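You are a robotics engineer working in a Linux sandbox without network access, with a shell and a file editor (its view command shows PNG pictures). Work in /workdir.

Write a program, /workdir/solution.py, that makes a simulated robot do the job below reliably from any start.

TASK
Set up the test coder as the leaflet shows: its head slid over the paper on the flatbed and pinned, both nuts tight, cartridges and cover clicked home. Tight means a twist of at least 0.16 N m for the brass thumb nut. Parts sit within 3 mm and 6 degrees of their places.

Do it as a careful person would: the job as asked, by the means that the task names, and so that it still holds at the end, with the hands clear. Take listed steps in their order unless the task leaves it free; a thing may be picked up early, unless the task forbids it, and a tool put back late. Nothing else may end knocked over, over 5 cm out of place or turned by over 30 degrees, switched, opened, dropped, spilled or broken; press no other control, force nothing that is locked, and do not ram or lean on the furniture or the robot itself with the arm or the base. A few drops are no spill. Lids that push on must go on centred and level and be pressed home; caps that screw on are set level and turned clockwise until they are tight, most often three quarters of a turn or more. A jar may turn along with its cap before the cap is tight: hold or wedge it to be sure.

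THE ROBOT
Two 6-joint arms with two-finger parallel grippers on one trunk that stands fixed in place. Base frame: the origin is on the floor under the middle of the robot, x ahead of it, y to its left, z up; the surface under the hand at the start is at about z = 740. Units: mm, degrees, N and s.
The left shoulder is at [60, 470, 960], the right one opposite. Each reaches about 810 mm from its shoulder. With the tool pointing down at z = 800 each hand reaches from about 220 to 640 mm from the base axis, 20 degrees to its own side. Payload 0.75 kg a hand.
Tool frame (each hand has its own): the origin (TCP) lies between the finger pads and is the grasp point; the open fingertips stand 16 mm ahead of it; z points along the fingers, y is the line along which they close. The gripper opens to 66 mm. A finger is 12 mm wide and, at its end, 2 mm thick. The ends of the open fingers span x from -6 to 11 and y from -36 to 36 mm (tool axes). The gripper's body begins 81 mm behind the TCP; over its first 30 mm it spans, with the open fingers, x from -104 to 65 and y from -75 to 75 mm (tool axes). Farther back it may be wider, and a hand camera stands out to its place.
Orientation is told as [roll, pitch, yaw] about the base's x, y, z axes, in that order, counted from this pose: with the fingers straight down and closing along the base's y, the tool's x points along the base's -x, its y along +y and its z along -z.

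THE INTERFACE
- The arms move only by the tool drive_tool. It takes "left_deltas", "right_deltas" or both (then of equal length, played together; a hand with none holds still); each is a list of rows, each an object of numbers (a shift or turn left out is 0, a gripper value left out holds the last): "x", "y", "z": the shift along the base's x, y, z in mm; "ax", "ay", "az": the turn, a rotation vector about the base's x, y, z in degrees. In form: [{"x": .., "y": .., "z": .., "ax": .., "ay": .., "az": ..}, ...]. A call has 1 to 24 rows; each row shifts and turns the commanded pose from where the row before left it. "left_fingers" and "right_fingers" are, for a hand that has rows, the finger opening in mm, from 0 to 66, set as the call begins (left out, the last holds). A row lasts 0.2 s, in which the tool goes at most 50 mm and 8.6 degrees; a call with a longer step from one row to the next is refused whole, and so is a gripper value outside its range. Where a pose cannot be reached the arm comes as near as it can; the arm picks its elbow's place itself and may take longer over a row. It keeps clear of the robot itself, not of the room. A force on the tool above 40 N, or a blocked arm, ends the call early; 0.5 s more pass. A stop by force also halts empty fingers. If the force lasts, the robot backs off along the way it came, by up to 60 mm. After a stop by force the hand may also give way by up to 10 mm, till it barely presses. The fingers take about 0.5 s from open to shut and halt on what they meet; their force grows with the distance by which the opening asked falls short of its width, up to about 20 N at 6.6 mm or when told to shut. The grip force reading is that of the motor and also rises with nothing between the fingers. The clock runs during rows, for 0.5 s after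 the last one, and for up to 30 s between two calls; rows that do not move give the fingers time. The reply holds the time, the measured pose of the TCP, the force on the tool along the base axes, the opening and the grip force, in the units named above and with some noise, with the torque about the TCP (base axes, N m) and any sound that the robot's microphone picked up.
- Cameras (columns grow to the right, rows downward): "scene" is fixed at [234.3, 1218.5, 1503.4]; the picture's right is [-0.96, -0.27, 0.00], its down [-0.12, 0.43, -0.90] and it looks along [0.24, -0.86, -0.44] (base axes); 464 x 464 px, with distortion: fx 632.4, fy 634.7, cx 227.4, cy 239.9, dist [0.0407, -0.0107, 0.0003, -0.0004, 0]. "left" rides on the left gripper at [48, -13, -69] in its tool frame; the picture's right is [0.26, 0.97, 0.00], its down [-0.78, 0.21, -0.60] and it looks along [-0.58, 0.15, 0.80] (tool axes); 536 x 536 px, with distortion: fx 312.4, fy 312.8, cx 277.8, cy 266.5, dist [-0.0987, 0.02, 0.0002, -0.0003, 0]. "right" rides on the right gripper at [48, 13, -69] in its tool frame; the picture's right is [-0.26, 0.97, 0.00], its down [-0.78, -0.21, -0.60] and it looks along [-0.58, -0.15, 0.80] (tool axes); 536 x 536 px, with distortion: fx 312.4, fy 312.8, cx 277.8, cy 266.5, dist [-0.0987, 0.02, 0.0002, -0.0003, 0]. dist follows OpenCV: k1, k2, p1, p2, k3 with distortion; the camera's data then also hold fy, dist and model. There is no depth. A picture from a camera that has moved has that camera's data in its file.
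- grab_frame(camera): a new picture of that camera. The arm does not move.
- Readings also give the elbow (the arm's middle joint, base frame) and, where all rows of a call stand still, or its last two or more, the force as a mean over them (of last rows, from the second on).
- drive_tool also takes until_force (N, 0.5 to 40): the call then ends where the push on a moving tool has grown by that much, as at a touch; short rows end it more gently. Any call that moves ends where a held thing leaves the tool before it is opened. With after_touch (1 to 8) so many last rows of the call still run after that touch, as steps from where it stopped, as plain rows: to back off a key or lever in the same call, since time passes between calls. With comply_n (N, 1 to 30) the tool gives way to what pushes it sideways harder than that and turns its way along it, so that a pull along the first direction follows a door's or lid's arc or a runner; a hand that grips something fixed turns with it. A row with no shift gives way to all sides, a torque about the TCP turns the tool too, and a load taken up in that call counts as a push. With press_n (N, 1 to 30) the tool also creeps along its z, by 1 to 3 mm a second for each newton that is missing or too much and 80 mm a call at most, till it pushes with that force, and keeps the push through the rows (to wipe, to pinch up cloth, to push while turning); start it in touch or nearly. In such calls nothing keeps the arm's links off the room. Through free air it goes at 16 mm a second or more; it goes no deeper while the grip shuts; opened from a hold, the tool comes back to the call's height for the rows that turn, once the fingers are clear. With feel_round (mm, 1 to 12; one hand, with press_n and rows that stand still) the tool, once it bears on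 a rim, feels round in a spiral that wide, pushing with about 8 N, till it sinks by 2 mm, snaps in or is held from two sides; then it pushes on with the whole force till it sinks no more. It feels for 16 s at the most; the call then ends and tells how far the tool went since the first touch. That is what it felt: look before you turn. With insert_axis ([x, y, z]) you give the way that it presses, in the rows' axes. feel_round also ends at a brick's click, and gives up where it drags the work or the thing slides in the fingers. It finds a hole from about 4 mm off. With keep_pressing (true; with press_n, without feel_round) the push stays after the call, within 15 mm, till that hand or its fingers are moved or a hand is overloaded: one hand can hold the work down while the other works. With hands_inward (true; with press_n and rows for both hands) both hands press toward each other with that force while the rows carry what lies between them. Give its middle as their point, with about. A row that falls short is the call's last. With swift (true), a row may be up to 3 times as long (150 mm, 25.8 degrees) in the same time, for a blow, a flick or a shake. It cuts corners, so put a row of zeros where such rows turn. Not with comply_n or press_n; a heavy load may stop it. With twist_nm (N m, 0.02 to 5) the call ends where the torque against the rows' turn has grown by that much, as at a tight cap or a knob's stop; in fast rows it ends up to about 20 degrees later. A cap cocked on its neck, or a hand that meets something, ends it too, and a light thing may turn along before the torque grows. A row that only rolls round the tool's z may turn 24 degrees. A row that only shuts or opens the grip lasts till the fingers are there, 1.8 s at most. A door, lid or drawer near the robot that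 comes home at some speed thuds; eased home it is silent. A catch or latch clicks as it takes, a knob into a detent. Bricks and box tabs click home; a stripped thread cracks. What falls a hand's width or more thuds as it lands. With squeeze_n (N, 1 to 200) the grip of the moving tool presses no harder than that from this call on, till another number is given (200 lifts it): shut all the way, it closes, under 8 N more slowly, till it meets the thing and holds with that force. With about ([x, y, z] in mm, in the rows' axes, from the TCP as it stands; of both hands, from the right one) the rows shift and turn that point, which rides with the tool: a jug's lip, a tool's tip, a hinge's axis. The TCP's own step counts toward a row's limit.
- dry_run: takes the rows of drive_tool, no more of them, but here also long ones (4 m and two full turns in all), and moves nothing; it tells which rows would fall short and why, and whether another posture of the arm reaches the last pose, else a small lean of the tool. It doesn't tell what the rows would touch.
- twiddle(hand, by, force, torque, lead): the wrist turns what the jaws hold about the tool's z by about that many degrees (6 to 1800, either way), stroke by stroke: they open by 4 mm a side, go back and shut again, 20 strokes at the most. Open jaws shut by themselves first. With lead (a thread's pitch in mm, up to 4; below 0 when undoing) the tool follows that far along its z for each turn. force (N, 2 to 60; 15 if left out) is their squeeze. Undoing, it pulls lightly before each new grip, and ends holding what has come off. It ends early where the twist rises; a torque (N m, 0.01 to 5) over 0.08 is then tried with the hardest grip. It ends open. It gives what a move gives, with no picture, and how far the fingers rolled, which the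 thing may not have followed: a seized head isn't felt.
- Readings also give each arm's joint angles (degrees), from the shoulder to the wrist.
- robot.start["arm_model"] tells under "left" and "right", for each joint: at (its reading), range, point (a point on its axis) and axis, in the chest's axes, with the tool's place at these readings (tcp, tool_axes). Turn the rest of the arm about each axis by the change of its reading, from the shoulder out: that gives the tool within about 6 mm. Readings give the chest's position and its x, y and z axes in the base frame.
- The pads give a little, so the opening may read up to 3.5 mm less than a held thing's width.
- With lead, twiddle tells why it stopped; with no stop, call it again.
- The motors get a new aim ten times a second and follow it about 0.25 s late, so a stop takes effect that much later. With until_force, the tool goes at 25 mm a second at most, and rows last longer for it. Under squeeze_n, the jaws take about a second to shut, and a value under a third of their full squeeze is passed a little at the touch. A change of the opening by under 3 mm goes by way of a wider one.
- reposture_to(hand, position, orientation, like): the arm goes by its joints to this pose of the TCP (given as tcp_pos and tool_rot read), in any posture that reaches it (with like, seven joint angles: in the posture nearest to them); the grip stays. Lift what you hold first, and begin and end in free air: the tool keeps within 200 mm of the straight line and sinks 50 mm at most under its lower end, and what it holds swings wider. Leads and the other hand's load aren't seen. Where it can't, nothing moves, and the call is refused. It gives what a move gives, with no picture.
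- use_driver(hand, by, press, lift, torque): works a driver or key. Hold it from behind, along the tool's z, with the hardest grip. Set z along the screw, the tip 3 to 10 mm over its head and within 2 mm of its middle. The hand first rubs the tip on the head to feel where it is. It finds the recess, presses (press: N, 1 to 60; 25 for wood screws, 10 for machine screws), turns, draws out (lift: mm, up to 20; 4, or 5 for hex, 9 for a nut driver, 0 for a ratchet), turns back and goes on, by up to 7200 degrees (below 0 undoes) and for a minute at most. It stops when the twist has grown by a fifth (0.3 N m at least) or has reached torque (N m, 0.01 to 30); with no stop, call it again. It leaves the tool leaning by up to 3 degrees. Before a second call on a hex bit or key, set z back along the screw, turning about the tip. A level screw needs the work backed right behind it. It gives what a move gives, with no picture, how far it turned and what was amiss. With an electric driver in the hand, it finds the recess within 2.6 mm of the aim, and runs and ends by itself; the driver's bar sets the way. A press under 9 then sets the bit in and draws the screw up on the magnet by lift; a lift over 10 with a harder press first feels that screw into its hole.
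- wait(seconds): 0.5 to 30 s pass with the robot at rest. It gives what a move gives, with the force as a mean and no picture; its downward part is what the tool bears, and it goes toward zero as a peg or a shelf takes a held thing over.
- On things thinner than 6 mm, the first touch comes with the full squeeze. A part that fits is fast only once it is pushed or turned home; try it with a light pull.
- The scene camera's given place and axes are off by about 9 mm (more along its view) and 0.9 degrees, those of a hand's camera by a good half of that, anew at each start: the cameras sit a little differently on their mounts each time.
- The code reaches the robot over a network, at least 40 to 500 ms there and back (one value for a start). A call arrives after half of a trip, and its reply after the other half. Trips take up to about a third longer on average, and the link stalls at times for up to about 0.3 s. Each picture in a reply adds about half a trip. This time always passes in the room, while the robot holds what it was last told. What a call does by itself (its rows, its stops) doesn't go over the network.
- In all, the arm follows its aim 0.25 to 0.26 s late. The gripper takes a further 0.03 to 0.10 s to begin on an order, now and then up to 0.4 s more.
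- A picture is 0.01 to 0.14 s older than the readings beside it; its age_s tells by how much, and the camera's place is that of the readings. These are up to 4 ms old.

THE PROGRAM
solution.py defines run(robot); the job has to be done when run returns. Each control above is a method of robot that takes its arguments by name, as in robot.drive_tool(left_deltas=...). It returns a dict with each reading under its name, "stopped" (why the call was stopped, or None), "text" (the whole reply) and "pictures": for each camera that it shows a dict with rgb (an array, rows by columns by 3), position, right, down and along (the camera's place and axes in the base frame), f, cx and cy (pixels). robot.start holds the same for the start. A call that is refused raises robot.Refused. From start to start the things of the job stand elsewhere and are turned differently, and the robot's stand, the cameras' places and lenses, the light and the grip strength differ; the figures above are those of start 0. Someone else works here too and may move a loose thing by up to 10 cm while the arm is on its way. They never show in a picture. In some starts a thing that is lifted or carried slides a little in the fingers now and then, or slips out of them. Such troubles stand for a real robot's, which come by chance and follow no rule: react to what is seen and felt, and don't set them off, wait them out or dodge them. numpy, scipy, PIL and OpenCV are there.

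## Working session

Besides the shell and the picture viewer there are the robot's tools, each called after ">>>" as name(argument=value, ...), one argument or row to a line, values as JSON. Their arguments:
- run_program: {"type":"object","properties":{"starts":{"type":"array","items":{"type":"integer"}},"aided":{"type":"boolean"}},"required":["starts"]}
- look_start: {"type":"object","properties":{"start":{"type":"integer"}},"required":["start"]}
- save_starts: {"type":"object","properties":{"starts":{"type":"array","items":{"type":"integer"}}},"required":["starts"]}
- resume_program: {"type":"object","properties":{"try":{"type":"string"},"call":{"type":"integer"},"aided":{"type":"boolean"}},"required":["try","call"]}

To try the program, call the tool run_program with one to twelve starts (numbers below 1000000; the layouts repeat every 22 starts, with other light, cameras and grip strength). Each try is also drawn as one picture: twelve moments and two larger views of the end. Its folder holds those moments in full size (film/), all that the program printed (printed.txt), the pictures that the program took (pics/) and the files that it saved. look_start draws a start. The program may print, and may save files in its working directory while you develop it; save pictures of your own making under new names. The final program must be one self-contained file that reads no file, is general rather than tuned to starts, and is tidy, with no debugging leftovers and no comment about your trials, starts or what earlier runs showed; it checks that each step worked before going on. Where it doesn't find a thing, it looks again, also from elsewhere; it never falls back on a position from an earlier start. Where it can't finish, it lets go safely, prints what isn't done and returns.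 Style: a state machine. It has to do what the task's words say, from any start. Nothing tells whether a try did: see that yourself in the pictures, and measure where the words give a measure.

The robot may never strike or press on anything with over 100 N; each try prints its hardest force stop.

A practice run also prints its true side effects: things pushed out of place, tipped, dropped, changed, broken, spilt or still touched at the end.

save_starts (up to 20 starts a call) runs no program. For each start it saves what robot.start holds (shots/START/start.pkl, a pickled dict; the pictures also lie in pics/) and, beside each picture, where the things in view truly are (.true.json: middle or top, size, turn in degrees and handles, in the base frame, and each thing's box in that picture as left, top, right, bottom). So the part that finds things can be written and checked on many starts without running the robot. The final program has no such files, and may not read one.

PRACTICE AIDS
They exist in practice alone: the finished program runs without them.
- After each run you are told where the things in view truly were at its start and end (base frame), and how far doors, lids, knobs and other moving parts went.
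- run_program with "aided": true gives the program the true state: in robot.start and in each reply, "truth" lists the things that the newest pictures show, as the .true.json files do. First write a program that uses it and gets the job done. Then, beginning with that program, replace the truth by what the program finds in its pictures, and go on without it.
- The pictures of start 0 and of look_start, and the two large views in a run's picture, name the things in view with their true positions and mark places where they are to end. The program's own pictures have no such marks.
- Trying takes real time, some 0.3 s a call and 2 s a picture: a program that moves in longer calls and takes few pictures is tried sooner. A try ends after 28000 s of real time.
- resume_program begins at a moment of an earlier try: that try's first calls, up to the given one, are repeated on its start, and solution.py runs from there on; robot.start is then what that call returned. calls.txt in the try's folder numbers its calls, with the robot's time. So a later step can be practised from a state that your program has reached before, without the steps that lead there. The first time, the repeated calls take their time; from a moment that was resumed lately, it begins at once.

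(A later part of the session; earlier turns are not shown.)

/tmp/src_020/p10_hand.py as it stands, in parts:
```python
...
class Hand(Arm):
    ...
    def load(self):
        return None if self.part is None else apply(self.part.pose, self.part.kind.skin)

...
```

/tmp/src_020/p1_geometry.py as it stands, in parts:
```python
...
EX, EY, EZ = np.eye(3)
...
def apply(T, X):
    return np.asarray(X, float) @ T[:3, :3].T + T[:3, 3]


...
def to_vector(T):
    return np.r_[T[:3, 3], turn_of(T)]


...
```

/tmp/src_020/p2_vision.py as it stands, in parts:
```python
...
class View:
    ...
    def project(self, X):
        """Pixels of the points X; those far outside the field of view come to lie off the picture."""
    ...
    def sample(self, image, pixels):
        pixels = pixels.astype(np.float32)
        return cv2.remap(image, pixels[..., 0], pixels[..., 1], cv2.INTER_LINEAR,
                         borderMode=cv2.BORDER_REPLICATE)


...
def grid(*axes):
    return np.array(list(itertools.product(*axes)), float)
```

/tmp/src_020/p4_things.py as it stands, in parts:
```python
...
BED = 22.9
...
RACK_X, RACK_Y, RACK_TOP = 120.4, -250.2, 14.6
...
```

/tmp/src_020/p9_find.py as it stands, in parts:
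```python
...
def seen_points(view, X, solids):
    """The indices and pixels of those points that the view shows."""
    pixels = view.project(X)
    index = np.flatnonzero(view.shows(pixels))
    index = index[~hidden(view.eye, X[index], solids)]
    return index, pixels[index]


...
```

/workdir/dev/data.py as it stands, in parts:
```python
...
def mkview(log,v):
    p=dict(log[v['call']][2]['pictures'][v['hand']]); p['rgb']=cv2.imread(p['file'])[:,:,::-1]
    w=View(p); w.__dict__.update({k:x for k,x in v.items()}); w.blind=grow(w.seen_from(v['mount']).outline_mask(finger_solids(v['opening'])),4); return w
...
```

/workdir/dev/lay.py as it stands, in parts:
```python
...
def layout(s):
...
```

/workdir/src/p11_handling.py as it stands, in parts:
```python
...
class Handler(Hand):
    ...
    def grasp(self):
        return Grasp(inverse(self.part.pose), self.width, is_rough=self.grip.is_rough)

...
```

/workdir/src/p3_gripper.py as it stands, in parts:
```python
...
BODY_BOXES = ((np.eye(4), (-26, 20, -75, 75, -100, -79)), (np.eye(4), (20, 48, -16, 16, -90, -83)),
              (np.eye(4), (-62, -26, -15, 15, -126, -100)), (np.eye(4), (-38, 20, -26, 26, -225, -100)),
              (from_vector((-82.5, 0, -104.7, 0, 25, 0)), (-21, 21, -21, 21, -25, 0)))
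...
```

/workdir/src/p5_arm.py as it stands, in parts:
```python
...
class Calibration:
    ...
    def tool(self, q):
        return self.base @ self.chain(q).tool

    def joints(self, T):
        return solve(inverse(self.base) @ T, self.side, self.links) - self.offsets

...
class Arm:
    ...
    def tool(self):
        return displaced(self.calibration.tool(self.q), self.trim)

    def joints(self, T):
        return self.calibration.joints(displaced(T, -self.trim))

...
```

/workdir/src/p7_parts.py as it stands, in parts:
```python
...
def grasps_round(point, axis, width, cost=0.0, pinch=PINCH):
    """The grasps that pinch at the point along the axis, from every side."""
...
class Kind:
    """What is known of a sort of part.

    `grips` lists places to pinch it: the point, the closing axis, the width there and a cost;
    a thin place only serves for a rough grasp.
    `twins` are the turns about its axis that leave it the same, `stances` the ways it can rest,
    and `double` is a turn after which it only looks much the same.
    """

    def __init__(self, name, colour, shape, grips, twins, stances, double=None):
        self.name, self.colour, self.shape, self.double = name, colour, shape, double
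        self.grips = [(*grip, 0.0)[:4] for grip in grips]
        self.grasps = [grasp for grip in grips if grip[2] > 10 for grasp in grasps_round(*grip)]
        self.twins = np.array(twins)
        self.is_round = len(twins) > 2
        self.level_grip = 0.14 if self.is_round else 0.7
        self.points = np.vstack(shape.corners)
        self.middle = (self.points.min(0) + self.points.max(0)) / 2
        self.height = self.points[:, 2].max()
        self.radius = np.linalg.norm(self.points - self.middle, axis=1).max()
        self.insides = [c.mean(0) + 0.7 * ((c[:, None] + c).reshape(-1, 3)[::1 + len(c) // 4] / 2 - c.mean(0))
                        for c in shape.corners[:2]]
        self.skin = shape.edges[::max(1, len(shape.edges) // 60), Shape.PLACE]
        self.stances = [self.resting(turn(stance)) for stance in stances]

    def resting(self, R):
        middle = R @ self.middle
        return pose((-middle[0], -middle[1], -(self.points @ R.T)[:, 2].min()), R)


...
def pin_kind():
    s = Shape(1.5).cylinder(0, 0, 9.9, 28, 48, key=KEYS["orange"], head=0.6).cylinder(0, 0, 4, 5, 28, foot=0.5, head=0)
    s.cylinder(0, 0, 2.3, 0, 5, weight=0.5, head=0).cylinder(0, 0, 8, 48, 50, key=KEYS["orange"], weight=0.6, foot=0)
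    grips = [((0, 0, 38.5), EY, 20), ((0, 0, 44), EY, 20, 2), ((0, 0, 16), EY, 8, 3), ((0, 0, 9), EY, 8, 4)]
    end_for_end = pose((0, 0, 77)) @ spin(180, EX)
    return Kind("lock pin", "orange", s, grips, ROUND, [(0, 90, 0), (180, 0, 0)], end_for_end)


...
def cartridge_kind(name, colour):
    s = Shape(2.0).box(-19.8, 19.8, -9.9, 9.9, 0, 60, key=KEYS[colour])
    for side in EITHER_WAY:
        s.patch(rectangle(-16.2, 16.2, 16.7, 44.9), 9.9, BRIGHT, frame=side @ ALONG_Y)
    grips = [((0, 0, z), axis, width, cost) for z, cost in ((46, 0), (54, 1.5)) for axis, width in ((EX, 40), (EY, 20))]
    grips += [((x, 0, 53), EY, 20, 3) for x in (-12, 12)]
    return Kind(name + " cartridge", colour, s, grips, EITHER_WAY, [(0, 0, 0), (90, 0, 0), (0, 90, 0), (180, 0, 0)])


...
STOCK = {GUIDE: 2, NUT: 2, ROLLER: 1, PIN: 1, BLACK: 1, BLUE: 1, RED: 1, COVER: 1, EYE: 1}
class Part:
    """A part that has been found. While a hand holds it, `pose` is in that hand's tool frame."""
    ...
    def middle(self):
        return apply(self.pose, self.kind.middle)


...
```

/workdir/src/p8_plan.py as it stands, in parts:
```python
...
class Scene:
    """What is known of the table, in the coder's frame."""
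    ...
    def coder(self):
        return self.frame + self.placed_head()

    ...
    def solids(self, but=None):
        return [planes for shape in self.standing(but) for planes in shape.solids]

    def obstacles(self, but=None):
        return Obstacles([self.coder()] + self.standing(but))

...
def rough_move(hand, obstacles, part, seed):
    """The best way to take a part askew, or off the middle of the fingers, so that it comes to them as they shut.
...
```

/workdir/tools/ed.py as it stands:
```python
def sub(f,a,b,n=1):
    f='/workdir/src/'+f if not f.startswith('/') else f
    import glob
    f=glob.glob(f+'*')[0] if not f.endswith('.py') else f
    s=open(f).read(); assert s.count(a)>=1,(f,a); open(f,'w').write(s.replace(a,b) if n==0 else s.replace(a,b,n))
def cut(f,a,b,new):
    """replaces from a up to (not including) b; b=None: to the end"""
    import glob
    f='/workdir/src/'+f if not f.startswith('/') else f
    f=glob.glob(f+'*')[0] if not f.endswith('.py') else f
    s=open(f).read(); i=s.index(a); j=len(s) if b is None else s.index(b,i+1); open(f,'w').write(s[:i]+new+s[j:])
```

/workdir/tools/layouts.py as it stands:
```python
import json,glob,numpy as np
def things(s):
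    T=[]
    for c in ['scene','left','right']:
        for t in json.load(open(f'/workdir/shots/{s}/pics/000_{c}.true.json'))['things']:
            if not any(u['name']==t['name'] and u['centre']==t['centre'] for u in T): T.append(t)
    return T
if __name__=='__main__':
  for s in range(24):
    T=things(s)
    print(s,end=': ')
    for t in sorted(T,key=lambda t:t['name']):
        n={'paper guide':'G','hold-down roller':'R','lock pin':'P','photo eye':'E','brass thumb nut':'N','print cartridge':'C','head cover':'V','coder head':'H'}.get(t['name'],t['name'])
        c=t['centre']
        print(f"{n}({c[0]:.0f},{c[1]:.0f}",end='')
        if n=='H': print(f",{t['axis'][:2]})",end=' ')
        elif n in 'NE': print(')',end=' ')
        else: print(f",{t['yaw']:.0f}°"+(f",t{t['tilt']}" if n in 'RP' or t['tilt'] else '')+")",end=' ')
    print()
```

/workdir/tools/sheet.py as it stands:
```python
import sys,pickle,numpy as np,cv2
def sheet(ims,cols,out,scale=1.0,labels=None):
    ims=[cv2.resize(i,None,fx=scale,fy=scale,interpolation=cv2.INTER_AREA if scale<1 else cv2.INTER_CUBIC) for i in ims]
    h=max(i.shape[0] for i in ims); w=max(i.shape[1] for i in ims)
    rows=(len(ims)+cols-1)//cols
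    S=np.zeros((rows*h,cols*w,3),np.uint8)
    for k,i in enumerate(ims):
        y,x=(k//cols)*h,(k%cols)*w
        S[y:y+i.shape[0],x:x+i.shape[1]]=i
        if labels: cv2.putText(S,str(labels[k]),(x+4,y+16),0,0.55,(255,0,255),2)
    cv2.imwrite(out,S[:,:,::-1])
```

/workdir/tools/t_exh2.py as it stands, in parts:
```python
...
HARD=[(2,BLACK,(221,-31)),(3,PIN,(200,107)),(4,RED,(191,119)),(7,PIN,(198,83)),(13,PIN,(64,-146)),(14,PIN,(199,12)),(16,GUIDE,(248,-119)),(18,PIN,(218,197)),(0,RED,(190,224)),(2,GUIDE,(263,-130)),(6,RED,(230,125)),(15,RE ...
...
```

```bash
cd /workdir; cat src/p2_*.py src/p6_*.py
```

```text
from p1_geometry import *  # local
# ---------------------------------------------------------------------------------------------
# Pictures, and fitting shapes to the edges in them.
# ---------------------------------------------------------------------------------------------


class View:
    """One picture of a hand camera. `pose` is the best estimate of where it was taken from."""

    def __init__(self, picture):
        self.rgb = np.ascontiguousarray(picture["rgb"][:, :, :3])
        self.size = np.array(self.rgb.shape[1::-1])
        self.focal = np.array([picture["f"], picture.get("fy", picture["f"])], float)
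        self.centre = np.array([picture["cx"], picture["cy"]], float)
        self.dist = np.array(picture.get("dist", np.zeros(5)), float)
        axes = np.array([picture["right"], picture["down"], picture["along"]], float).T
        self.told = pose(picture["position"], Rotation.from_matrix(axes).as_matrix())
        self.pose = self.told
        self.tones = cv2.GaussianBlur(self.rgb.astype(np.float32), (0, 0), 0.7) + 25
        self.glare = cv2.erode(np.minimum(1, np.maximum(0, self.tones.min(2) - 255) / 15), np.ones((3, 3)))
        self.blind = np.zeros(self.rgb.shape[:2], bool)

    @property
    def eye(self):
        return self.pose[:3, 3]

    def seen_from(self, T):
        """The same picture, taken to be seen from another pose."""
        view = copy.copy(self)
        view.pose = T
        return view

    def project(self, X):
        """Pixels of the points X; those far outside the field of view come to lie off the picture."""
        Y = (np.asarray(X, float) - self.eye) @ self.pose[:3, :3]
        depth = np.maximum(Y[..., 2], 1e-3)
        x, y = Y[..., 0] / depth, Y[..., 1] / depth
        r2 = np.minimum(x * x + y * y, 3.0)
        k1, k2, p1, p2, k3 = self.dist
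        radial = 1 + r2 * (k1 + r2 * (k2 + r2 * k3))
        u = x * radial + 2 * p1 * x * y + p2 * (r2 + 2 * x * x)
        v = y * radial + p1 * (r2 + 2 * y * y) + 2 * p2 * x * y
        return np.clip(np.stack([u, v], -1) * self.focal + self.centre, -5000, 5000)

    def rays(self, pixels):
        K = np.array([[self.focal[0], 0, self.centre[0]], [0, self.focal[1], self.centre[1]], [0, 0, 1]])
        flat = cv2.undistortPoints(np.asarray(pixels, float).reshape(-1, 1, 2), K, self.dist)[:, 0]
        return unit(np.c_[flat, np.ones(len(flat))]) @ self.pose[:3, :3].T

    def on_level(self, pixels, z):
        """Where the rays through these pixels meet the level z."""
        rays = self.rays(pixels)
        return self.eye + rays * ((z - self.eye[2]) / np.minimum(rays[:, 2], -1e-3))[:, None]

    def shows(self, pixels, border=3):
        inside = ((pixels > border) & (pixels < self.size - 1 - border)).all(-1)
        cell = np.clip(pixels + 0.5, 0, self.size - 1).astype(int)
        return inside & ~self.blind[cell[..., 1], cell[..., 0]]

    def outline_mask(self, shape):
        """The pixels that the shape covers."""
        mask = np.zeros(self.rgb.shape[:2], np.uint8)
        for corners in shape.corners:
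            points = (corners[:, None] + corners).reshape(-1, 3) / 2
            points = points[(points - self.eye) @ self.pose[:3, 2] > 2]
            if len(points) > 2:
                hull = cv2.convexHull(np.round(self.project(points) * 8).astype(np.int32))
                cv2.fillConvexPoly(mask, hull, 1, shift=3)
        return mask.astype(bool)

    def sample(self, image, pixels):
        pixels = pixels.astype(np.float32)
        return cv2.remap(image, pixels[..., 0], pixels[..., 1], cv2.INTER_LINEAR,
                         borderMode=cv2.BORDER_REPLICATE)


class Trace:
    """The edge points of a placed shape that a view should show."""

    def __init__(self, view, shape, others=()):
        edges = shape.edges
        to_eye = unit(view.eye - edges[:, Shape.PLACE])
        facing_a = (edges[:, Shape.FACE_A] * to_eye).sum(1)
        facing_b = (edges[:, Shape.FACE_B] * to_eye).sum(1)
        outline = (facing_a > 0) != (facing_b > 0)
        weight = np.where(outline, edges[:, Shape.OUTLINE], edges[:, Shape.CREASE])
        weight = weight * (outline | (np.minimum(facing_a, facing_b) > 0.1))
        pixels = view.project(edges[:, Shape.PLACE])
        index = np.flatnonzero((weight > 0) & view.shows(pixels))
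        index = index[~hidden(view.eye, edges[index, Shape.PLACE], shape.solids + list(others))]
        edges, pixels = edges[index], pixels[index]
        places = edges[:, Shape.PLACE]
        along = view.project(places + 0.1 * edges[:, Shape.TANGENT]) - pixels
        across = unit(along)[:, ::-1] * (1, -1)
        outward = ((view.project(places + 0.1 * edges[:, Shape.OUT]) - pixels) * across).sum(1)
        is_patch = (edges[:, Shape.FACE_A] * edges[:, Shape.FACE_B]).sum(1) > 0.999
        self.view, self.index, self.places, self.pixels = view, index, places, pixels
        self.across = across * np.where(outward < 0, -1, 1)[:, None]
        self.outline = outline[index]
        self.key = edges[:, Shape.KEY] * (self.outline | is_patch)[:, None]
        self.weight = weight[index] * np.minimum(1, np.linalg.norm(along, axis=1) * 10 * shape.step / 3)
        self.weight *= 1 - 0.8 * view.glare[pixels[:, 1].astype(int), pixels[:, 0].astype(int)]

    def contrast(self, reach):
        """Strength of the edge that each point stands for, at whole pixels across it."""
        offsets = np.arange(-reach - 1, reach + 2)
        line = self.pixels[:, None] + offsets[:, None] * self.across[:, None]
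        side = self.across[:, None, ::-1] * (1.2, -1.2)
        tones = sum(self.view.sample(self.view.tones, line + k * side) for k in (-1, 0, 1)) / 3
        tones = np.log(tones) if reach > 5 else tones / tones.mean(1, keepdims=True)
        fall = (tones[:, :-2] - tones[:, 2:]) / 2
        keyed = np.maximum((fall * self.key[:, None]).sum(2), 0)
        strength = np.where(self.key.any(1)[:, None], keyed, np.linalg.norm(fall, axis=2))
        return strength * self.view.shows(line[:, 1:-1], 1)

    def search(self, reach, least=0.02):
        """For each point the offset of the likeliest edge within reach, and the trust in it."""
        strength = self.contrast(reach + 1)
        left, mid, right = strength[:, :-2], strength[:, 1:-1], strength[:, 2:]
        peak = (mid >= left) & (mid > right) & (mid > least)
        offsets = np.arange(-reach, reach + 1)
        merit = peak * np.sqrt(np.minimum(mid, 0.3)) * np.exp(-0.5 * (offsets / (0.7 * reach)) ** 2)
        best = merit.argmax(1)
        rows = np.arange(len(best))
        a, b, c = left[rows, best], mid[rows, best], right[rows, best]
        fine = np.clip(0.5 * (a - c) / np.minimum(a - 2 * b + c, -1e-9), -0.5, 0.5)
        return offsets[best] + fine, peak[rows, best] * np.minimum(1, b / (3 * least))

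    def slopes(self, frame):
        """How each point moves across its edge when the shape shifts or turns in this frame."""
        moves = np.stack([self.view.project(self.places + 0.05 * axis) - self.pixels
                          for axis in frame[:3, :3].T], 1) / 0.05
        by_shift = (moves * self.across[:, None]).sum(2)
        return np.c_[by_shift, np.cross(apply(inverse(frame), self.places), by_shift) * RAD]


class Fit:
    """A fitted pose, its covariance, the share of expected edges found and how many were expected."""

    def __init__(self, T, covariance, share, expected):
        self.pose, self.covariance, self.share, self.expected = T, covariance, share, expected
        self.evidence = expected * (share - 0.4)


def likeliest(fits):
    return max(fits, key=lambda fit: fit.evidence)


def fit_shape(views, shape, guess, spread, reaches=(8, 5, 3, 2), frame=None, others=(), prior=None):
    """Moves the shape from the guess until its edges lie on those in the views.

    `spread` tells how far it may shift and turn, along the axes and about the origin of `frame`,
    from the pose `prior` (the guess, unless given). A list of shapes gives one for each view.
    """
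    shapes = shape if isinstance(shape, list) else [shape] * len(views)
    prior = guess if prior is None else prior
    frame = prior if frame is None else frame
    stiffness = np.diag(1 / np.square(np.asarray(spread, float)))
    offset = to_vector(inverse(frame) @ guess @ inverse(prior) @ frame)
    T, normal, share, expected = guess, stiffness, 0.0, 0.0
    for reach in reaches:
        traces = [Trace(view, each.at(T), others) for view, each in zip(views, shapes)]
        traces = [t for t in traces if len(t.index)]
        if not traces:
            return Fit(T, np.linalg.inv(stiffness), 0.0, 0.0)
        found = [t.search(reach) for t in traces]
        gaps, trust = (np.concatenate(column) for column in zip(*found))
        weight = np.concatenate([t.weight for t in traces])
        J = np.vstack([t.slopes(pose(apply(frame, offset[:3]), frame[:3, :3])) for t in traces])
        step = np.zeros(6)
        for width in np.geomspace(reach, max(0.6, reach / 4), 5):
            w = weight * trust / (1 + ((gaps - J @ step) / width) ** 2) ** 2 / (1.5 + reach / 4) ** 2
            normal = J.T @ (J * w[:, None]) + stiffness
            step = np.linalg.solve(normal, J.T @ (w * gaps) - stiffness @ offset)
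        offset = to_vector(displaced(from_vector(offset), step))
        T = frame @ from_vector(offset) @ inverse(frame) @ prior
        expected = weight.sum()
        share = (weight * trust * np.exp(-0.5 * ((gaps - J @ step) / 1.2) ** 2)).sum() / max(expected, 1e-6)
    return Fit(T, np.linalg.inv(normal), share, expected)


def best_moves(trace, frame, moves, count, reach=40, blur=2.0):
    """Of many small moves of a shape (rows of shift and turn), those that meet the most edges."""
    keep = np.flatnonzero(trace.weight > 0.2)[::max(1, len(trace.index) // 400)]
    strength = np.minimum(trace.contrast(reach)[keep] / 0.08, 1).astype(np.float32)
    strength = cv2.GaussianBlur(strength, (int(4 * blur) | 1, 1), blur)
    strength = np.pad(strength - strength.mean(1, keepdims=True), ((0, 0), (1, 1)))
    cells = np.rint(moves.astype(np.float32) @ trace.slopes(frame)[keep].T.astype(np.float32))
    cells = np.clip(cells + reach + 1, 0, 2 * reach + 2).astype(np.int32)
    merit = strength[np.arange(len(keep)), cells] @ trace.weight[keep]
    chosen = []
    for k in np.argsort(-merit)[:400]:
        if all(np.abs(cells[k] - cells[j]).mean() > 2 * blur for j in chosen):
            chosen.append(k)
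            if len(chosen) == count:
                break
    return moves[chosen], merit[chosen]


def grid(*axes):
    return np.array(list(itertools.product(*axes)), float)
from p5_arm import *  # local
# ---------------------------------------------------------------------------------------------
# Finding the coder and the leaflet.
# ---------------------------------------------------------------------------------------------

TABLE_HEIGHT = 740.0


def grow(mask, pixels):
    return cv2.dilate(mask.astype(np.uint8), np.ones((2 * pixels + 1,) * 2, np.uint8)) > 0


def on_table(x, y, heading, z=0.0):
    return pose((x, y, z), turn((0, 0, heading)))


def placed(points, placings):
    """The points for each placing, a row of x, y and heading."""
    return points @ np.swapaxes(about(2, placings[:, 2]), 1, 2) + np.c_[placings[:, :2], 0 * placings[:, 2]][:, None]


def flatbed_guesses(view, count=5):
    """Likely poses of the coder in the robot's base frame: white paper on a grey bed on a warm table."""
    along = np.linspace(-95, 75, 7)
    round_bed = np.r_[grid(along, (-150, 250), [0]), grid([-135], np.linspace(-100, 200, 8), [0])]
    groups = ((grid(along, (-32, 0, 32), [BED]), (0.7, 0)), (grid(along, (-105, -72, 72, 105), [BED]), (-0.7, -0.5)),
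              (grid(along[:4], (140, 175, 205), [BED]), (-0.3, -0.5)), (round_bed, (0.2, 1)))
    tones = cv2.GaussianBlur(np.log(view.tones), (0, 0), 2)
    traits = np.dstack([tones.mean(2) / 0.3, (tones[:, :, 0] - tones[:, :, 2]) / 0.07])
    traits = np.clip(traits - np.percentile(traits[~view.blind], (25, 75), 0).mean(0), -1, 1) * ~view.blind[:, :, None]
    traits = cv2.copyMakeBorder(cv2.GaussianBlur(traits, (0, 0), 3)[1:-1, 1:-1], 1, 1, 1, 1, cv2.BORDER_CONSTANT)
    placings = grid(np.arange(250, 700, 14), np.arange(-450, 450, 12), np.arange(-30, 31, 7.5))
    merit = sum(view.sample(traits, view.project(placed(points + TABLE_HEIGHT * EZ, placings))).mean(1) @ signs
                for points, signs in groups)
    chosen = []
    for k in np.argsort(-merit)[:800]:
        if len(chosen) < count and all(np.linalg.norm((placings[k] - other) * (1, 1, 3)) > 40 for other in chosen):
            chosen.append(placings[k])
    return [on_table(*placing, TABLE_HEIGHT) for placing in chosen]


def fit_coder(view, coder, guess, others=(), search=False):
    """The pose at which the view shows the coder, given how far off the view's own pose may be."""
    frame = pose(view.eye)
    if not search:
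        return fit_shape([view], coder, guess, (8, 8, 8, 2, 2, 2), (8, 5, 3, 2), frame, others)
    trace = Trace(view, coder.at(guess), others)
    if len(trace.index) < 100:
        return Fit(guess, np.eye(6), 0.0, 0.0)
    angles = np.arange(-6, 6.1, 0.6)
    moves, _ = best_moves(trace, frame, grid([0], [0], [0], angles, angles, angles), 4, reach=50)
    fits = [fit_shape([view], coder, frame @ from_vector(move) @ inverse(frame) @ guess, (40, 40, 25, 5, 5, 5),
                      (14, 12, 9, 6, 4, 3, 2), frame, others, guess) for move in moves]
    return max(fits, key=lambda fit: fit.share)


# How dark the leaflet's print is, in squares of 30 mm.
LEAFLET_PRINT = np.array([[int(c) for c in row] for row in (
    "22133200000000", "13111120012211", "46534322322532", "11211211210011", "11110012211001",
    "24411003732561", "01112223333431", "11101441014320", "23414784029860", "34411341127650")], float).ravel()
LEAFLET_SLOPE = np.array([0.5, 0, 0.866])
LEAFLET = Shape().hull([(x, y, z) for y in (-212, 212) for x, z in ((-2, 0), (151, 267), (195, 0), (160, 267))])


def find_leaflet(views, coder):
    """The leaflet's pose, from how well its print matches the views, and that match (up to 1)."""
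    squares = grid(np.arange(285, 14, -30), np.arange(195, -196, -30))
    points = np.outer(squares[:, 0], LEAFLET_SLOPE) + np.outer(squares[:, 1], EY)
    images = []
    for view in views:
        free = np.pad(~(view.blind | grow(view.outline_mask(coder), 2))[1:-1, 1:-1], 1).astype(np.float32)
        grey = cv2.GaussianBlur(np.log(view.tones).mean(2) * free, (0, 0), 6)
        images.append(np.dstack([grey / np.maximum(cv2.GaussianBlur(free, (0, 0), 6), 1e-3), free]))

    def best_of(placings):
        merit, seen = np.zeros(len(placings)), np.zeros(len(placings))
        for view, image in zip(views, images):
            samples = view.sample(image, view.project(placed(points, placings)))
            w = samples[..., 1] > 0.9
            n = w.sum(1) + 1e-6
            a, b = (w * (v - ((w * v).sum(1) / n)[:, None]) for v in (-samples[..., 0], LEAFLET_PRINT))
            merit += n * (a * b).sum(1) / np.sqrt(((a * a).sum(1) + 0.002 * n) * (b * b).sum(1) + 1e-9)
            seen += n
        k = np.argmax(merit / np.sqrt(seen))
        return placings[k], merit[k] / max(seen[k], 40)

    rough, _ = best_of(grid(np.arange(140, 440, 14), np.arange(-300, 560, 12), np.arange(-30, 31, 7.5)))
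    fine, match = best_of(rough + grid(np.arange(-15, 16, 3), np.arange(-12, 13, 3), np.arange(-7.5, 8, 1.5)))
    return on_table(*fine), match
```

```bash
cd /workdir; cat tools/t_rough.py; cat dev/lay.py; cat tools/t_plan.py
```

```text
import sys; sys.path.insert(0,'/workdir/dev')
from t_exh2 import *
for a in sys.argv[1:]:
    s,k,xy=HARD[int(a)]
    sc,hands,M=layout(s); p=min(sc.parts,key=lambda p:np.linalg.norm(p.middle[:2]-xy)); k=p.kind
    for hy in (145.3,0):
        sc.head_y=hy; ob=sc.obstacles(p); t=time.time()
        n=cheapest([m for h in hands for m in pick_moves(h,ob,k,p.pose,k.grasps)]); m=cheapest([rough_move(h,ob,p,0) for h in hands])
        print('L%d %s head %3.0f true %.1f rough %.1f'%(s,k.name[:6],hy,n.cost,m.cost),m.hand.name[0],m.grip,m.trial,'room %.1f'%m.room,'elbow %.0f'%m.hand.joints(m.tool)[2],'cam','up' if m.tool[2,0]>0 else 'dn','t %.0f'%(time.time()-t),flush=True)
from data import *
from layouts import things
LF=[(285,337,-7.5),(243,307,-18),(285,283,6),(249,380,-4.5),(288,313,-6),(294,313,-10.5),(321,307,0),(303,390,-9),(237,294,6),(312,277,-6),(315,284,-3),(252,377,4.5),(276,397,-19.5),(273,360,-18),(243,386,-1.5),(186,390,1.5),(243,404,6),(276,353,-16.5),(267,360,-9),(255,263,0),(195,297,-1.5),(255,374,1.5)]
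EXTRA={16:[('paper guide',248,212,-2)],18:[('lock pin',668,297,-37)]}
def layout(s):
    T=things(s)+[dict(name=n,centre=[x,y,750],yaw=a) for n,x,y,a in EXTRA.get(s,[])]; H=[t for t in T if t['name']=='coder head'][0]['centre']; M=np.array([H[0]-74,H[1]-147,740.])
    sc=Scene(); sc.leaflet=on_table(*LF[s%22]); sc.parts=[p for p in (from_truth({**t,'p':t['centre']-M}) for t in T) if p]; sc.table=np.array([[-165,325],[-550,650.]])
    for p,k in zip([p for p in sc.parts if p.kind is BLUE],np.roll([BLACK,BLUE,RED],s)): p.kind=k
    rb=type('r',(),dict(Refused=KeyError,start=pickle.load(open(f'/workdir/shots/{s}/start.pkl','rb'))))
    hands=[Hand(rb,h,sc) for h in('left','right')]
    for h in hands: h.calibration.place(pose(-M))
    return sc,hands,M
# runs the planner through a whole job with ideal hands
import sys; sys.path.insert(0,'/workdir/dev')
from lay import *
import p12_job,p11_handling
p12_job.time=time
def line_up(s,part,move):
    s.travel(s.joints(shifted(move.tool,move.way)),move.opening); return move.tool
def pick(s,part,move,goal):
    s.part,s.width,s.grip,part.holder=part,move.grasp.width,move.grasp,s; part.pose=inverse(move.grasp.pose); s.opening=s.width
def set_down(s,move):
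    s.travel(s.joints(s.over(move.place,30))); p=s.part; s.part=None; p.pose,p.holder=move.place,None; s.q=s.joints(raised(move.tool,45))
def fit(s,seat,place):
    T=s.over(place,seat.lead+15); s.travel(s.joints(T)); p=s.part; s.part=None; p.pose,p.holder,p.seat,p.needs_turning=place,None,seat,False; s.q=s.joints(raised(T,45-seat.lead-15))
def slide(s,move,target):
    s.travel(s.joints(shifted(move.tool,move.way)),move.opening); s.q=s.joints(shifted(move.tool,move.way+(target-s.scene.head_y)*EY)); s.scene.head_y=target
def swing(s,stops,speed=1,fingers=None):
    s.q=stops[-1]; s.opening=fingers or s.opening; return True
def search(s): print('   missing',s.seat.name); p=Part(s.seat.kind,s.seat.pose); p.seat=s.seat; p.needs_turning=False; s.scene.parts.append(p); return s.choose
nop=lambda *a,**k:None
Handler.line_up,Handler.pick,Handler.set_down,Handler.fit,Handler.slide_head,Handler.swing=line_up,pick,set_down,fit,slide,swing
Handler.withdraw=Handler.check_seated=Handler.set_fingers=Handler.look=Handler.measure_head=nop
Job.search=search; Job.inspect=Job.finish
V='-v' in sys.argv
def short(*a):
    if V and a[0]!='STATE': print(*a)
    elif a[0]=='FETCH': print(' |',a[1].split()[0 if 'cart' in a[1] else -1][:3],a[2][0].upper(),a[3].split()[-1]+('~' if a[4]=='rough' else ''),end='')
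    elif a[0]=='FIT': print(' fit',a[2][5:],end='')
    elif a[0]=='SLIDE': print(' | slide',a[1][0].upper(),a[2][5:],a[6],end='')
    elif a[0]=='TROUBLE': print(' !!',a[1],end='')
p12_job.say=short
if __name__=='__main__':
  for s in [int(a) for a in sys.argv[1:] if a!='-v']:
    sc,hands,M=layout(s); t=time.time(); job=Job(hands[0].robot); job.scene=sc; sc.is_found=True
    for h in job.hands: h.scene=sc; h.calibration.place(pose(-M))
    job.survey=job.choose; print(s,M[:2],end=''); job.run(); print(' t=%.0f'%(time.time()-t),flush=True)
```

```bash
cd /workdir; PYTHONPATH=tools python3 - <<'E'
from ed import *
sub('p7_', '''    a thin place only serves for a rough grasp.''', '''    a place that costs more than 3 only serves for a rough grasp.''')
sub('p7_', '''[grasp for grip in grips if grip[2] > 10 for grasp in grasps_round(*grip)]''', '''[grasp for grip in self.grips if grip[3] <= 3 for grasp in grasps_round(*grip)]''')
sub('p7_', '''((0, 0, 16), EY, 8, 3), ((0, 0, 9), EY, 8, 4)]''', '''((0, 0, 16), EY, 8, 3.1), ((0, 0, 9), EY, 8, 4)]''')
sub('p7_', '''    grips += [((x, 0, 53), EY, 20, 3) for x in (-12, 12)]
''', '''    grips += [((side * x, 0, z), EY, 20, cost) for side in (1, -1) for x, z, cost in ((12, 53, 3), (17, 56, 6))]
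''')
E
cd tools; timeout 500 python3 t_rough.py 2 3 5
```

```text
L4 red ca head 145 true inf rough 43.8 l [ 0.  0. 54.] [-7.7 20.9 38.7  1.8  1.7  8.3  0.1  0.2] room -6.2 elbow 38 cam up t 12
L4 red ca head   0 true inf rough 18.9 l [ 0.  0. 54.] [ -7.9  19.4  34.5 -13.9   4.   35.3   0.4   0.5] room -1.1 elbow 33 cam up t 9
L7 lock p head 145 true inf rough 29.2 l [ 0.  0. 16.] [ -2.8 -16.8 -34.8  10.4   2.6  30.2   0.7   0.5] room -3.1 elbow 42 cam dn t 10
L7 lock p head   0 true inf rough 12.4 l [0. 0. 9.] [  7.2 -17.8 -33.3   1.5   3.1  10.4   0.6   0.6] room 0.1 elbow 40 cam dn t 10
L14 lock p head 145 true inf rough 12.9 r [ 0.  0. 44.] [ 33.1  10.7 -19.5  -0.2   1.6  13.9   0.2  -0.4] room -0.8 elbow 36 cam dn t 8
L14 lock p head   0 true inf rough 18.5 r [ 0.  0. 44.] [22.  27.  -8.7  0.3  3.4  6.1  0.  -0.3] room -1.4 elbow 37 cam dn t 10
```

```bash
cd /workdir/tools; cat > t_l4.py <<'E'
import sys; sys.path.insert(0,'/workdir/dev')
from t_exh2 import *
s,k,xy=HARD[int(sys.argv[1])]
sc,hands,M=layout(s); p=min(sc.parts,key=lambda p:np.linalg.norm(p.middle[:2]-xy)); k=p.kind; G=list(k.grips)
print(to_vector(p.pose))
for hy in (0,145.3):
  for g in G:
    if g[0][0]<0: continue
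    k.grips=[g]
    sc.head_y=hy; ob=sc.obstacles(p); t=time.time()
    for h in hands:
        m=rough_move(h,ob,p,0)
        if m.cost<60: print('head %3.0f rough %.1f'%(hy,m.cost),m.hand.name[0],m.grip,g[2],m.trial,'room %.1f'%m.room,m.hand.joints(m.tool),'cam','up' if m.tool[2,0]>0 else 'dn',flush=True)
E
timeout 550 python3 t_l4.py 2
```

```text
[191. 119.   0.   0.   0. 172.]
head   0 rough 50.5 l [ 0.  0. 46.] 20 [  5.3  26.2  30.1 -10.9   3.2  28.6  -0.1  -0. ] room -6.5 [  36.6   68.3   34.2    3.5   38.5 -140.9] cam up
head   0 rough 23.6 l [ 0.  0. 54.] 20 [ -4.   23.8  32.1 -13.3   3.7  34.2  -0.1   0.1] room -1.6 [  35.3   68.    33.3    9.2   40.3 -154.7] cam up
head   0 rough 27.3 l [12.  0. 53.] 20 [  1.2 -21.7 -29.2  12.9   3.5  42.3   0.1   0.1] room -2.3 [36.6 67.6 32.5  3.1 44.3 34. ] cam dn
head   0 rough 22.4 l [17.  0. 56.] 20 [ -0.8 -28.  -25.2   8.8   3.8  42.4  -0.    0.9] room -0.7 [34.4 67.6 32.3 16.1 45.9 24.3] cam dn
head 145 rough 52.1 l [ 0.  0. 46.] 20 [-6.8 25.8 36.1 -3.8  3.9 24.1 -0.   0.2] room -7.4 [  35.7   66.8   39.3   13.    31.6 -159.1] cam up
head 145 rough 38.8 l [ 0.  0. 54.] 20 [-6.1 21.8 34.3 -8.8  3.2 44.  -0.   0.2] room -4.5 [  36.1   68.    33.7    6.7   38.7 -154.9] cam up
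head 145 rough 42.7 l [12.  0. 53.] 20 [-8.9 23.  30.9 -9.2  1.2 42.4 -0.  -0.1] room -5.1 [  35.    67.7   33.8   13.6   42.4 -162.5] cam up
head 145 rough 45.0 l [17.  0. 56.] 20 [-10.  -25.6 -31.2   6.5   3.7  21.   -0.1  -0.1] room -4.8 [34.4 65.8 37.2 18.6 40.6 13.5] cam dn
```

```bash
cd /workdir; sed -n 222,282p runs/020_start4/say.txt | grep -v "orient\|STATE" | cut -c1-220
```

```text
[365]   TRY lock pin None miss [-0.3 -1.5  2.5] slid [ -1.8  -1.1 -10.8] 1.3
[367]   PRESS 4 [ 1.9  0.7 -1.1] 7.3 False
[371]   SEATED 0.76 63 excess 1.0
[371] FETCH black cartridge left cost 34.8 24.8 rough width 20.0 lean 39 [192.1 119.3  30. ] [-4.  27.8 29.  -6.7  3.7 43.3  0.3  0.4]
[376]    sees black cartridge 0.69 0.77 159 [ 0.  -0.6 -0.1 -0.2  0.   0.3]
[380]   pick miss3 [12.3  7.1 19. ] tight [ 6.8 -2.3 13.9]
[381]   pick miss4 [12.   7.4 18.7] [-1.7  4.1 12.7]
[382]   shut 0.3 of 20.0
[384] TROUBLE the black cartridge did not come between the fingers
[386] FETCH black cartridge left cost 33.4 23.4 rough width 20.0 lean 39 [192.1 118.8  29.9] [-4.5 28.  28.8 -6.8  4.  35.2 -0.1 -0. ]
[388]    sees black cartridge 0.76 0.85 123 [-0.1  0.3  0.  -0.1  0.  -0.5]
[392]   pick miss3 [10.9  1.1 21.2] tight [ 2.4 -1.2 16.4]
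[393]   pick miss4 [10.3  0.8 20.3] [ 5.3 -2.5 14.4]
[394]   shut 0.0 of 20.0
[396] TROUBLE the black cartridge did not come between the fingers
[398] FETCH black cartridge left cost 38.7 28.7 rough width 20.0 lean 43 [192.  119.2  29.9] [-6.1 20.8 38.1 -1.2  3.1 31.8  0.1  0.1]
[400]    sees black cartridge 0.72 0.85 144 [ 0.2 -0.2  0.  -0.1 -0.   0.2]
[404]   pick miss3 [ 8.6 -1.2 23.9] tight [ 6.  -3.4  6.5]
[405]   pick miss4 [ 8.8 -1.6 23.3] [0.4 1.5 7.1]
[406]   shut 0.1 of 20.0
[408]     REPLY ['stopped in row 4 (left hand): the force on the tool passed its limit at 40 N (the readings are from after the stop); the commanded pose is now the measured one']
[408] TROUBLE the black cartridge did not come between the fingers
[410] FETCH black cartridge left cost 30.1 20.1 rough width 20.0 lean 38 [192.1 119.1  29.9] [ -5.   26.6  28.8 -10.4   3.8  31.7  -0.1   0.5]
[412]    sees black cartridge 0.76 0.86 166 [-0.3 -0.5 -0.1 -0.2  0.  -0.2]
[416]   pick miss3 [ 9.8  3.4 16.3] tight [-10.8   8.    9.6]
[417]   pick miss4 [ 9.2  3.9 15.6] [ 6.4 -2.4 11.1]
[418]   shut 0.0 of 20.0
[420] TROUBLE the black cartridge did not come between the fingers
[422] FETCH black cartridge left cost 34.0 24.0 rough width 20.0 lean 39 [191.9 118.7  29.8] [-5.2 27.2 29.4 -6.5  4.  44.   0.3  0.4]
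[424]    sees black cartridge 0.73 0.81 157 [ 0.2 -0.3  0.  -0.   0.   0.2]
[428]   pick miss3 [11.8  6.5 17.2] tight [-7.8  9.3 14.5]
[429]   pick miss4 [12.9  6.  16.5] [ 2.3  0.9 11.3]
[430]   shut 0.2 of 20.0
[432] TROUBLE the black cartridge did not come between the fingers
[434] FETCH black cartridge left cost 33.0 23.0 rough width 20.0 lean 38 [192.1 118.5  29.8] [ -3.7  26.2  29.1 -10.8   2.5  37.1  -0.2  -0.1]
[436]    sees black cartridge 0.72 0.86 139 [ 0.1  0.8  0.1  0.  -0.   0.1]
[440]   pick miss3 [ 6.7 -2.  21.3] tight [-1.5  1.5 13.2]
```

```bash
cd /workdir; python3 - <<'E'
import pickle
s=pickle.load(open('shots/4/start.pkl','rb'))
for j in s['arm_model']['left']['joints'] if isinstance(s['arm_model']['left'],dict) and 'joints' in s['arm_model']['left'] else s['arm_model']['left'].items(): print(j)
E
ls runs/020_start4/film; cat tools/t_exh2.py | head -12
```

```text
('at', [55.26, 32.94, 0.0, 48.04, -0.06, 100.11, 54.94])
('range', [[-175.0, 175.0], [-104.0, 70.0], [0.0, 0.0], [2.0, 178.0], [-175.0, 175.0], [-105.0, 126.0], [-175.0, 175.0]])
('point', [[60.0, 470.0, -48.1], [60.0, 470.0, 0.0], [60.0, 470.0, 0.0], [181.4, 294.9, 219.4], [294.0, 132.6, 250.8], [350.3, 51.4, 266.4], [349.2, 53.1, 161.7]])
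('axis', [[0.0, 0.0, -1.0], [0.8218, 0.5698, 0.0], [0.0, 0.0, 0.0], [0.8218, 0.5698, 0.0], [-0.5628, 0.8116, -0.1568], [0.8217, 0.57, 0.0011], [0.0099, -0.0162, 0.9998]])
('slides', [False, False, False, False, False, False, False])
('tcp', [348.3, 54.7, 66.7])
('tool_axes', [[-0.9999, 0.0045, 0.0092], [0.0047, 0.9999, 0.0162], [-0.0092, 0.0162, -0.9998]])
00_0s.png
01_33s.png
02_104s.png
03_135s.png
04_192s.png
05_242s.png
06_341s.png
07_428s.png
08_588s.png
09_738s.png
10_961s.png
11_1012s.png
# best room for each hard pick as a function of the closing axis's skew
import sys; sys.path.insert(0,'/workdir/dev')
from lay import *
import p8_plan
HARD=[(2,BLACK,(221,-31)),(3,PIN,(200,107)),(4,RED,(191,119)),(7,PIN,(198,83)),(13,PIN,(64,-146)),(14,PIN,(199,12)),(16,GUIDE,(248,-119)),(18,PIN,(218,197)),(0,RED,(190,224)),(2,GUIDE,(263,-130)),(6,RED,(230,125)),(15,RED,(205,42))]
R=Rotation.random(120000,random_state=0).as_matrix(); R=R[(R[:,2,2]<-.05)&(np.abs(R[:,2,1])<.75)]
if __name__=='__main__':
 for s,k,xy in [HARD[int(a)] for a in sys.argv[1:]]:
    sc,hands,M=layout(s); p=min(sc.parts,key=lambda p:np.linalg.norm(p.middle[:2]-xy)); k=p.kind
    pts={PIN:[(0,0,38)],GUIDE:[(0,0,11),(-20,0,11),(20,0,11)]}.get(k,[(0,0,54),(-13,0,54),(13,0,54)])
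    print('L',s,k.name,p.middle,'base',p.middle+M,'axis',p.pose[:2,2 if k is PIN else 0])
    sc.head_y=0 if k is not GUIDE else 145.3; ob=sc.obstacles(p)
```

```bash
cd /workdir; cat dev/x_hand.py; cat tools/t_hand2.py; for d in runs/0*; do grep -l "def main(robot)" $d/solution.py >/dev/null 2>&1 && grep -q "$(sed -n 3p dev/x_hand.py | cut -c1-40 | sed 's/[][*]/./g')" $d/solution.py && echo $d; done | head
```

```text
def main(robot):
    scene,L,R,views=survey(robot,4)
    R.travel(solve(pose((380,-200,980),FINGERS_DOWN),1))
    z=unit((np.sin(15*RAD),-np.cos(15*RAD),0)); x=np.array([np.cos(15*RAD),np.sin(15*RAD),0]); T=pose((345,110,1075),np.c_[x,np.cross(z,x),z])
    q=solve(T,-1); say(q); L.swing([q]); n=len(REC.views); out=[]
    for a,w in ((0,66),(45,66),(90,66),(135,66),(180,66),(-45,66),(-90,66),(-135,66),(0,30),(180,30),(90,0),(0,0)):
        g=solve(pose((380,-200,980),turn(a*EZ)@FINGERS_DOWN),1)
        if abs(g[5])>172: continue
        R.swing([g],fingers=w); R.set_fingers(w); v=L.snap(); out.append((a,R.opening,inverse(R.tool)@v.pose))
    REC.notes.append(('hand',n,out))
import sys; sys.path.insert(0,'/workdir/dev')
from data import *
log,notes,vs=load('012_start12'); _,n,out=notes[-1]; ims=[]
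cam=MOUNTS['right']
B=[(pose(),(-26,21,-75,75,-103,-81)),(cam,(-8,8,-8,8,-17,0)),(pose((-82.5,0,-104.7),turn((0,25,0))),(-21,21,-21,21,-23,0)),(pose(),(-62,-26,-14,14,-126,-108)),(pose(),(-36,18,-25,25,-225,-103))]
for k in [int(a) for a in sys.argv[1:]]:
    (a,w,T),v=out[k],vs[n+k]
    view=mkview(log,v); view.pose=T
    c=view.project(np.array([-15,0,-85.])); r=85; s=500/(2*r)
    A=np.array([[-s,0,250+s*c[0]],[0,-s,250+s*c[1]]]); im=cv2.warpAffine((255*np.clip(view.rgb/130.,0,1)**.6).astype(np.uint8),A,(500,500),flags=cv2.INTER_CUBIC)
    for F,box in B:
        C0=grid(*np.reshape(box,(3,2))); C=apply(F,C0)
        for i in range(8):
            for j in range(i):
                if (C0[i]!=C0[j]).sum()==1:
                    p=view.project(np.linspace(C[i],C[j],8))@A[:,:2].T+A[:,2]; cv2.polylines(im,[np.round(p*16).astype(np.int32)],False,(0,255,0),1,cv2.LINE_AA,4)
    cv2.putText(im,'eye %s'%view.eye,(5,15),0,.5,(255,255,0)); ims.append(im)
sheet(ims,3,'/workdir/view/a.png')
runs/012_start12
```

```bash
cd /workdir; cat > tools/t_hand3.py <<'E'
import sys; sys.path.insert(0,'/workdir/dev')
from data import *
log,notes,vs=load('012_start12'); _,n,out=notes[-1]; ims=[]
for k in [int(a) for a in sys.argv[2:]]:
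    (a,w,T),v=out[k],vs[n+k]
    view=mkview(log,v); view.pose=T
    c=view.project(np.array([-15,0,-85.])); r=85; s=520/(2*r)
    A=np.array([[-s,0,260+s*c[0]],[0,-s,260+s*c[1]]]); im=cv2.warpAffine((255*np.clip(view.rgb/110.,0,1)**.6).astype(np.uint8),A,(520,520),flags=cv2.INTER_CUBIC)
    for F,box in BODY_BOXES[:1]*int(sys.argv[1]):
        C0=grid(*np.reshape(box,(3,2))); C=apply(F,C0)
        for i in range(8):
            for j in range(i):
                if (C0[i]!=C0[j]).sum()==1:
                    p=view.project(np.linspace(C[i],C[j],8))@A[:,:2].T+A[:,2]; cv2.polylines(im,[np.round(p*16).astype(np.int32)],False,(0,255,0),1,cv2.LINE_AA,4)
    cv2.putText(im,'eye %s w %.0f'%(view.eye,w),(5,15),0,.5,(255,255,0)); ims.append(im)
sheet(ims,3,'/workdir/view/a.png'); print([(a,w) for a,w,T in out])
E
python3 tools/t_hand3.py 1 0 1 2 3 4 5
```

```text
[(0, 65.4), (45, 65.4), (90, 65.4), (135, 65.4), (180, 65.4), (-45, 65.4), (-90, 65.4), (0, 30.5), (180, 30.5), (90, 0.0), (0, 0.0)]
```

View /workdir/view/a.png

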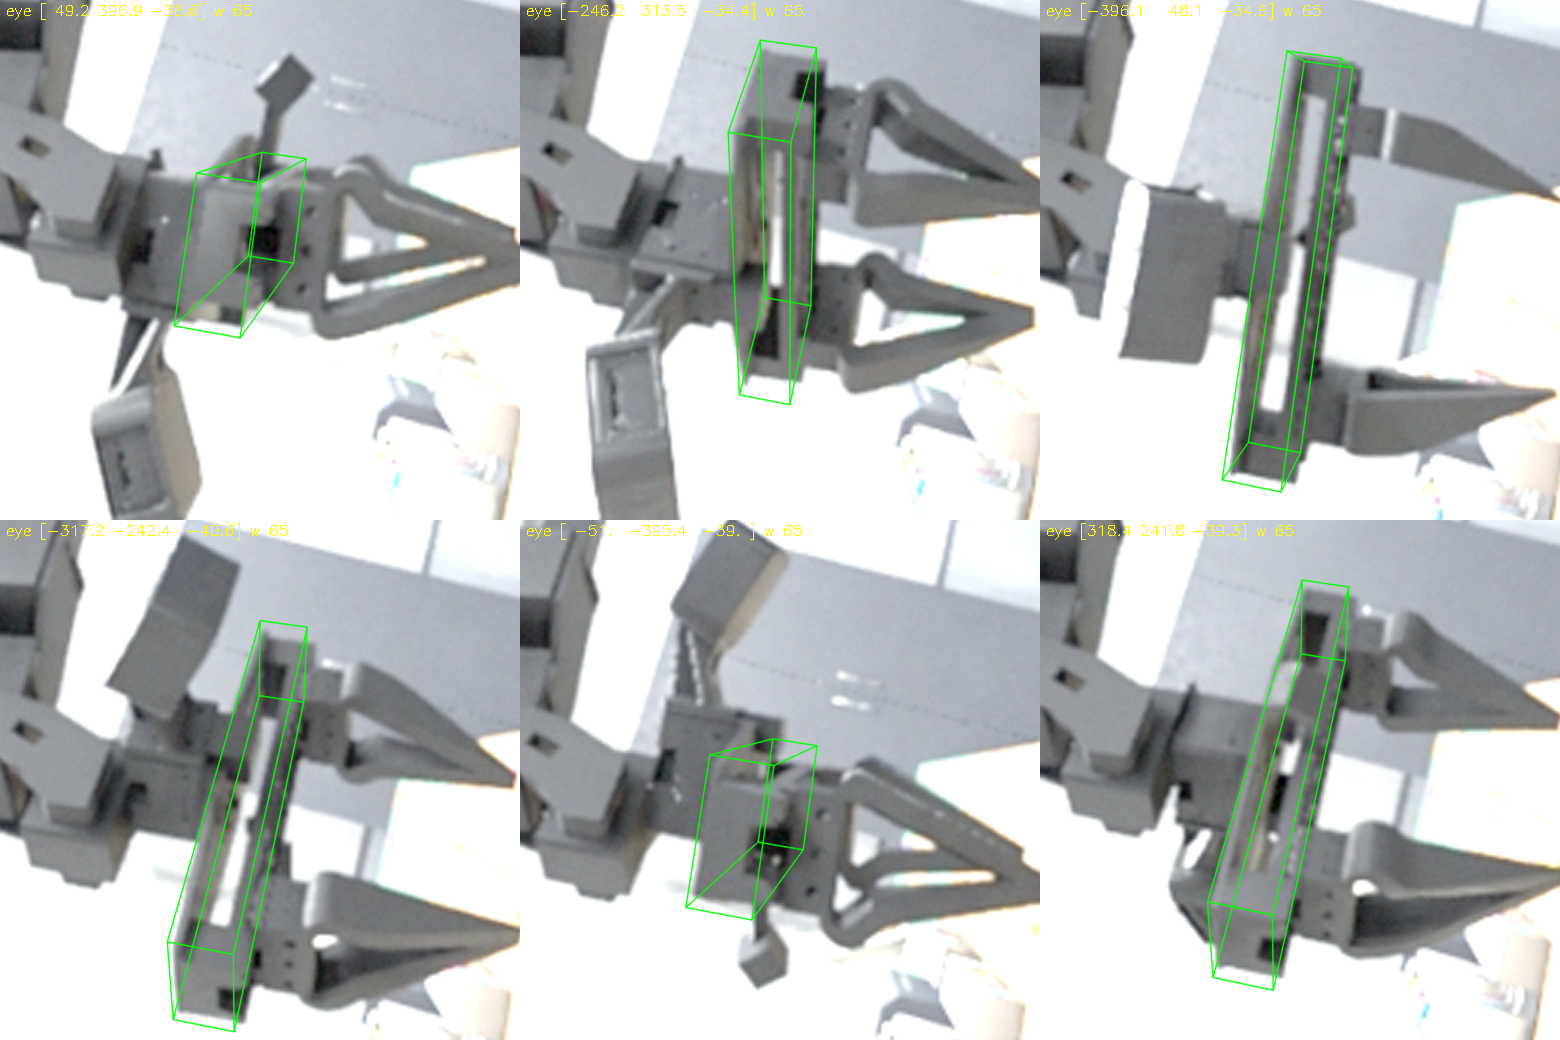

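```bash
cd /workdir; python3 - <<'E'
import sys; sys.path.insert(0,'dev')
from data import *
np.set_printoptions(precision=2)
for run in ('020_start17','020_start18','020_start2','020_start3','020_start6','020_start13'):
    log,notes,vs=load(run); acc={}
    last=[v for v in vs if len(v['parts'])>8][0]
    sc=Scene(); kinds={k.name:k for k in STOCK}; sc.parts=[Part(kinds[n],T) for n,T,s in last['parts']]
    P={'mat':grid(np.arange(-100,80,15),(-110,-90,90,120,160,200),[BED]),'paper':grid(np.arange(-100,80,15),(-30,0,30),[BED]),'rack':grid((108,132),RACK_Y+np.arange(-20,21,10),[RACK_TOP]),'plate':grid((44,84,94),RACK_Y+np.arange(-40,41,10),[1]),'under rail':grid((100,112,124),np.arange(-100,200,20),[BED])}
    for v in vs[2:14]:
        w=mkview(log,{**v,'table_tone':last['table_tone'] if last['hand']==v['hand'] else v['table_tone']})
        if (v['share'] or 0)<0.6 or not np.any(w.table_tone): continue
        for n,X in P.items():
            i,p=seen_points(w,X+EZ,sc.coder().solids+sc.solids())
            if len(i): acc.setdefault(n,[]).append(np.log(w.sample(w.tones,p[None])[0])-w.table_tone)
        for part in sc.parts:
            if part.kind.colour=='dark':
                i,p=seen_points(w,apply(part.pose,part.kind.insides[0]),sc.coder().solids+sc.solids(part))
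                if len(i): acc.setdefault(part.kind.name,[]).append(np.log(w.sample(w.tones,p[None])[0])-w.table_tone)
    print(run,' | '.join('%s %s'%(n[:6],np.percentile(np.vstack(a).mean(1),(10,50,90))) for n,a in sorted(acc.items())))
E
```

```text
020_start17 black  [-1.01 -0.69 -0.46] | cover [-0.86 -0.57 -0.38] | mat [-0.55 -0.18  0.05] | paper [0.12 0.29 0.39] | plate [-0.56 -0.39 -0.21] | rack [-0.37 -0.2  -0.05] | roller [-0.97 -0.8  -0.63] | under  [-0.29 -0.08  0.23]
020_start18 black  [-1.02 -0.81 -0.46] | cover [-0.82 -0.71 -0.45] | mat [-0.54 -0.26  0.14] | paper [0.25 0.31 0.39] | plate [-0.47 -0.34 -0.22] | rack [-0.24 -0.12 -0.09] | roller [-0.93 -0.77 -0.62] | under  [-0.31 -0.11  0.22]
020_start2 cover [-0.75 -0.63 -0.51] | mat [-0.44 -0.2   0.02] | paper [0.16 0.21 0.28] | plate [-0.55 -0.39 -0.23] | rack [-0.32 -0.22 -0.09] | roller [-1.03 -0.81 -0.69] | under  [-0.27 -0.08  0.19]
020_start3 black  [-0.96 -0.55 -0.14] | cover [-0.62 -0.55 -0.55] | mat [-0.31 -0.01  0.13] | paper [0.24 0.33 0.4 ] | plate [-0.27 -0.21 -0.15] | rack [-0.12 -0.09 -0.04] | roller [-0.93 -0.69 -0.54] | under  [-0.31 -0.05  0.25]
020_start6 black  [-1.05 -0.76 -0.1 ] | cover [-0.69 -0.47 -0.17] | mat [-0.94 -0.62  0.26] | paper [0.02 0.21 0.42] | plate [-0.58 -0.36  0.05] | rack [-0.35 -0.19 -0.15] | roller [-1.05 -0.84 -0.41] | under  [-0.6  -0.27  0.17]
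020_start13 black  [-1.01 -0.7  -0.25] | cover [-0.69 -0.53 -0.4 ] | mat [-0.47 -0.17  0.06] | paper [0.21 0.25 0.33] | plate [-0.48 -0.36 -0.26] | rack [-0.24 -0.2  -0.12] | roller [-1.05 -0.8  -0.64] | under  [-0.37 -0.11  0.17]
```

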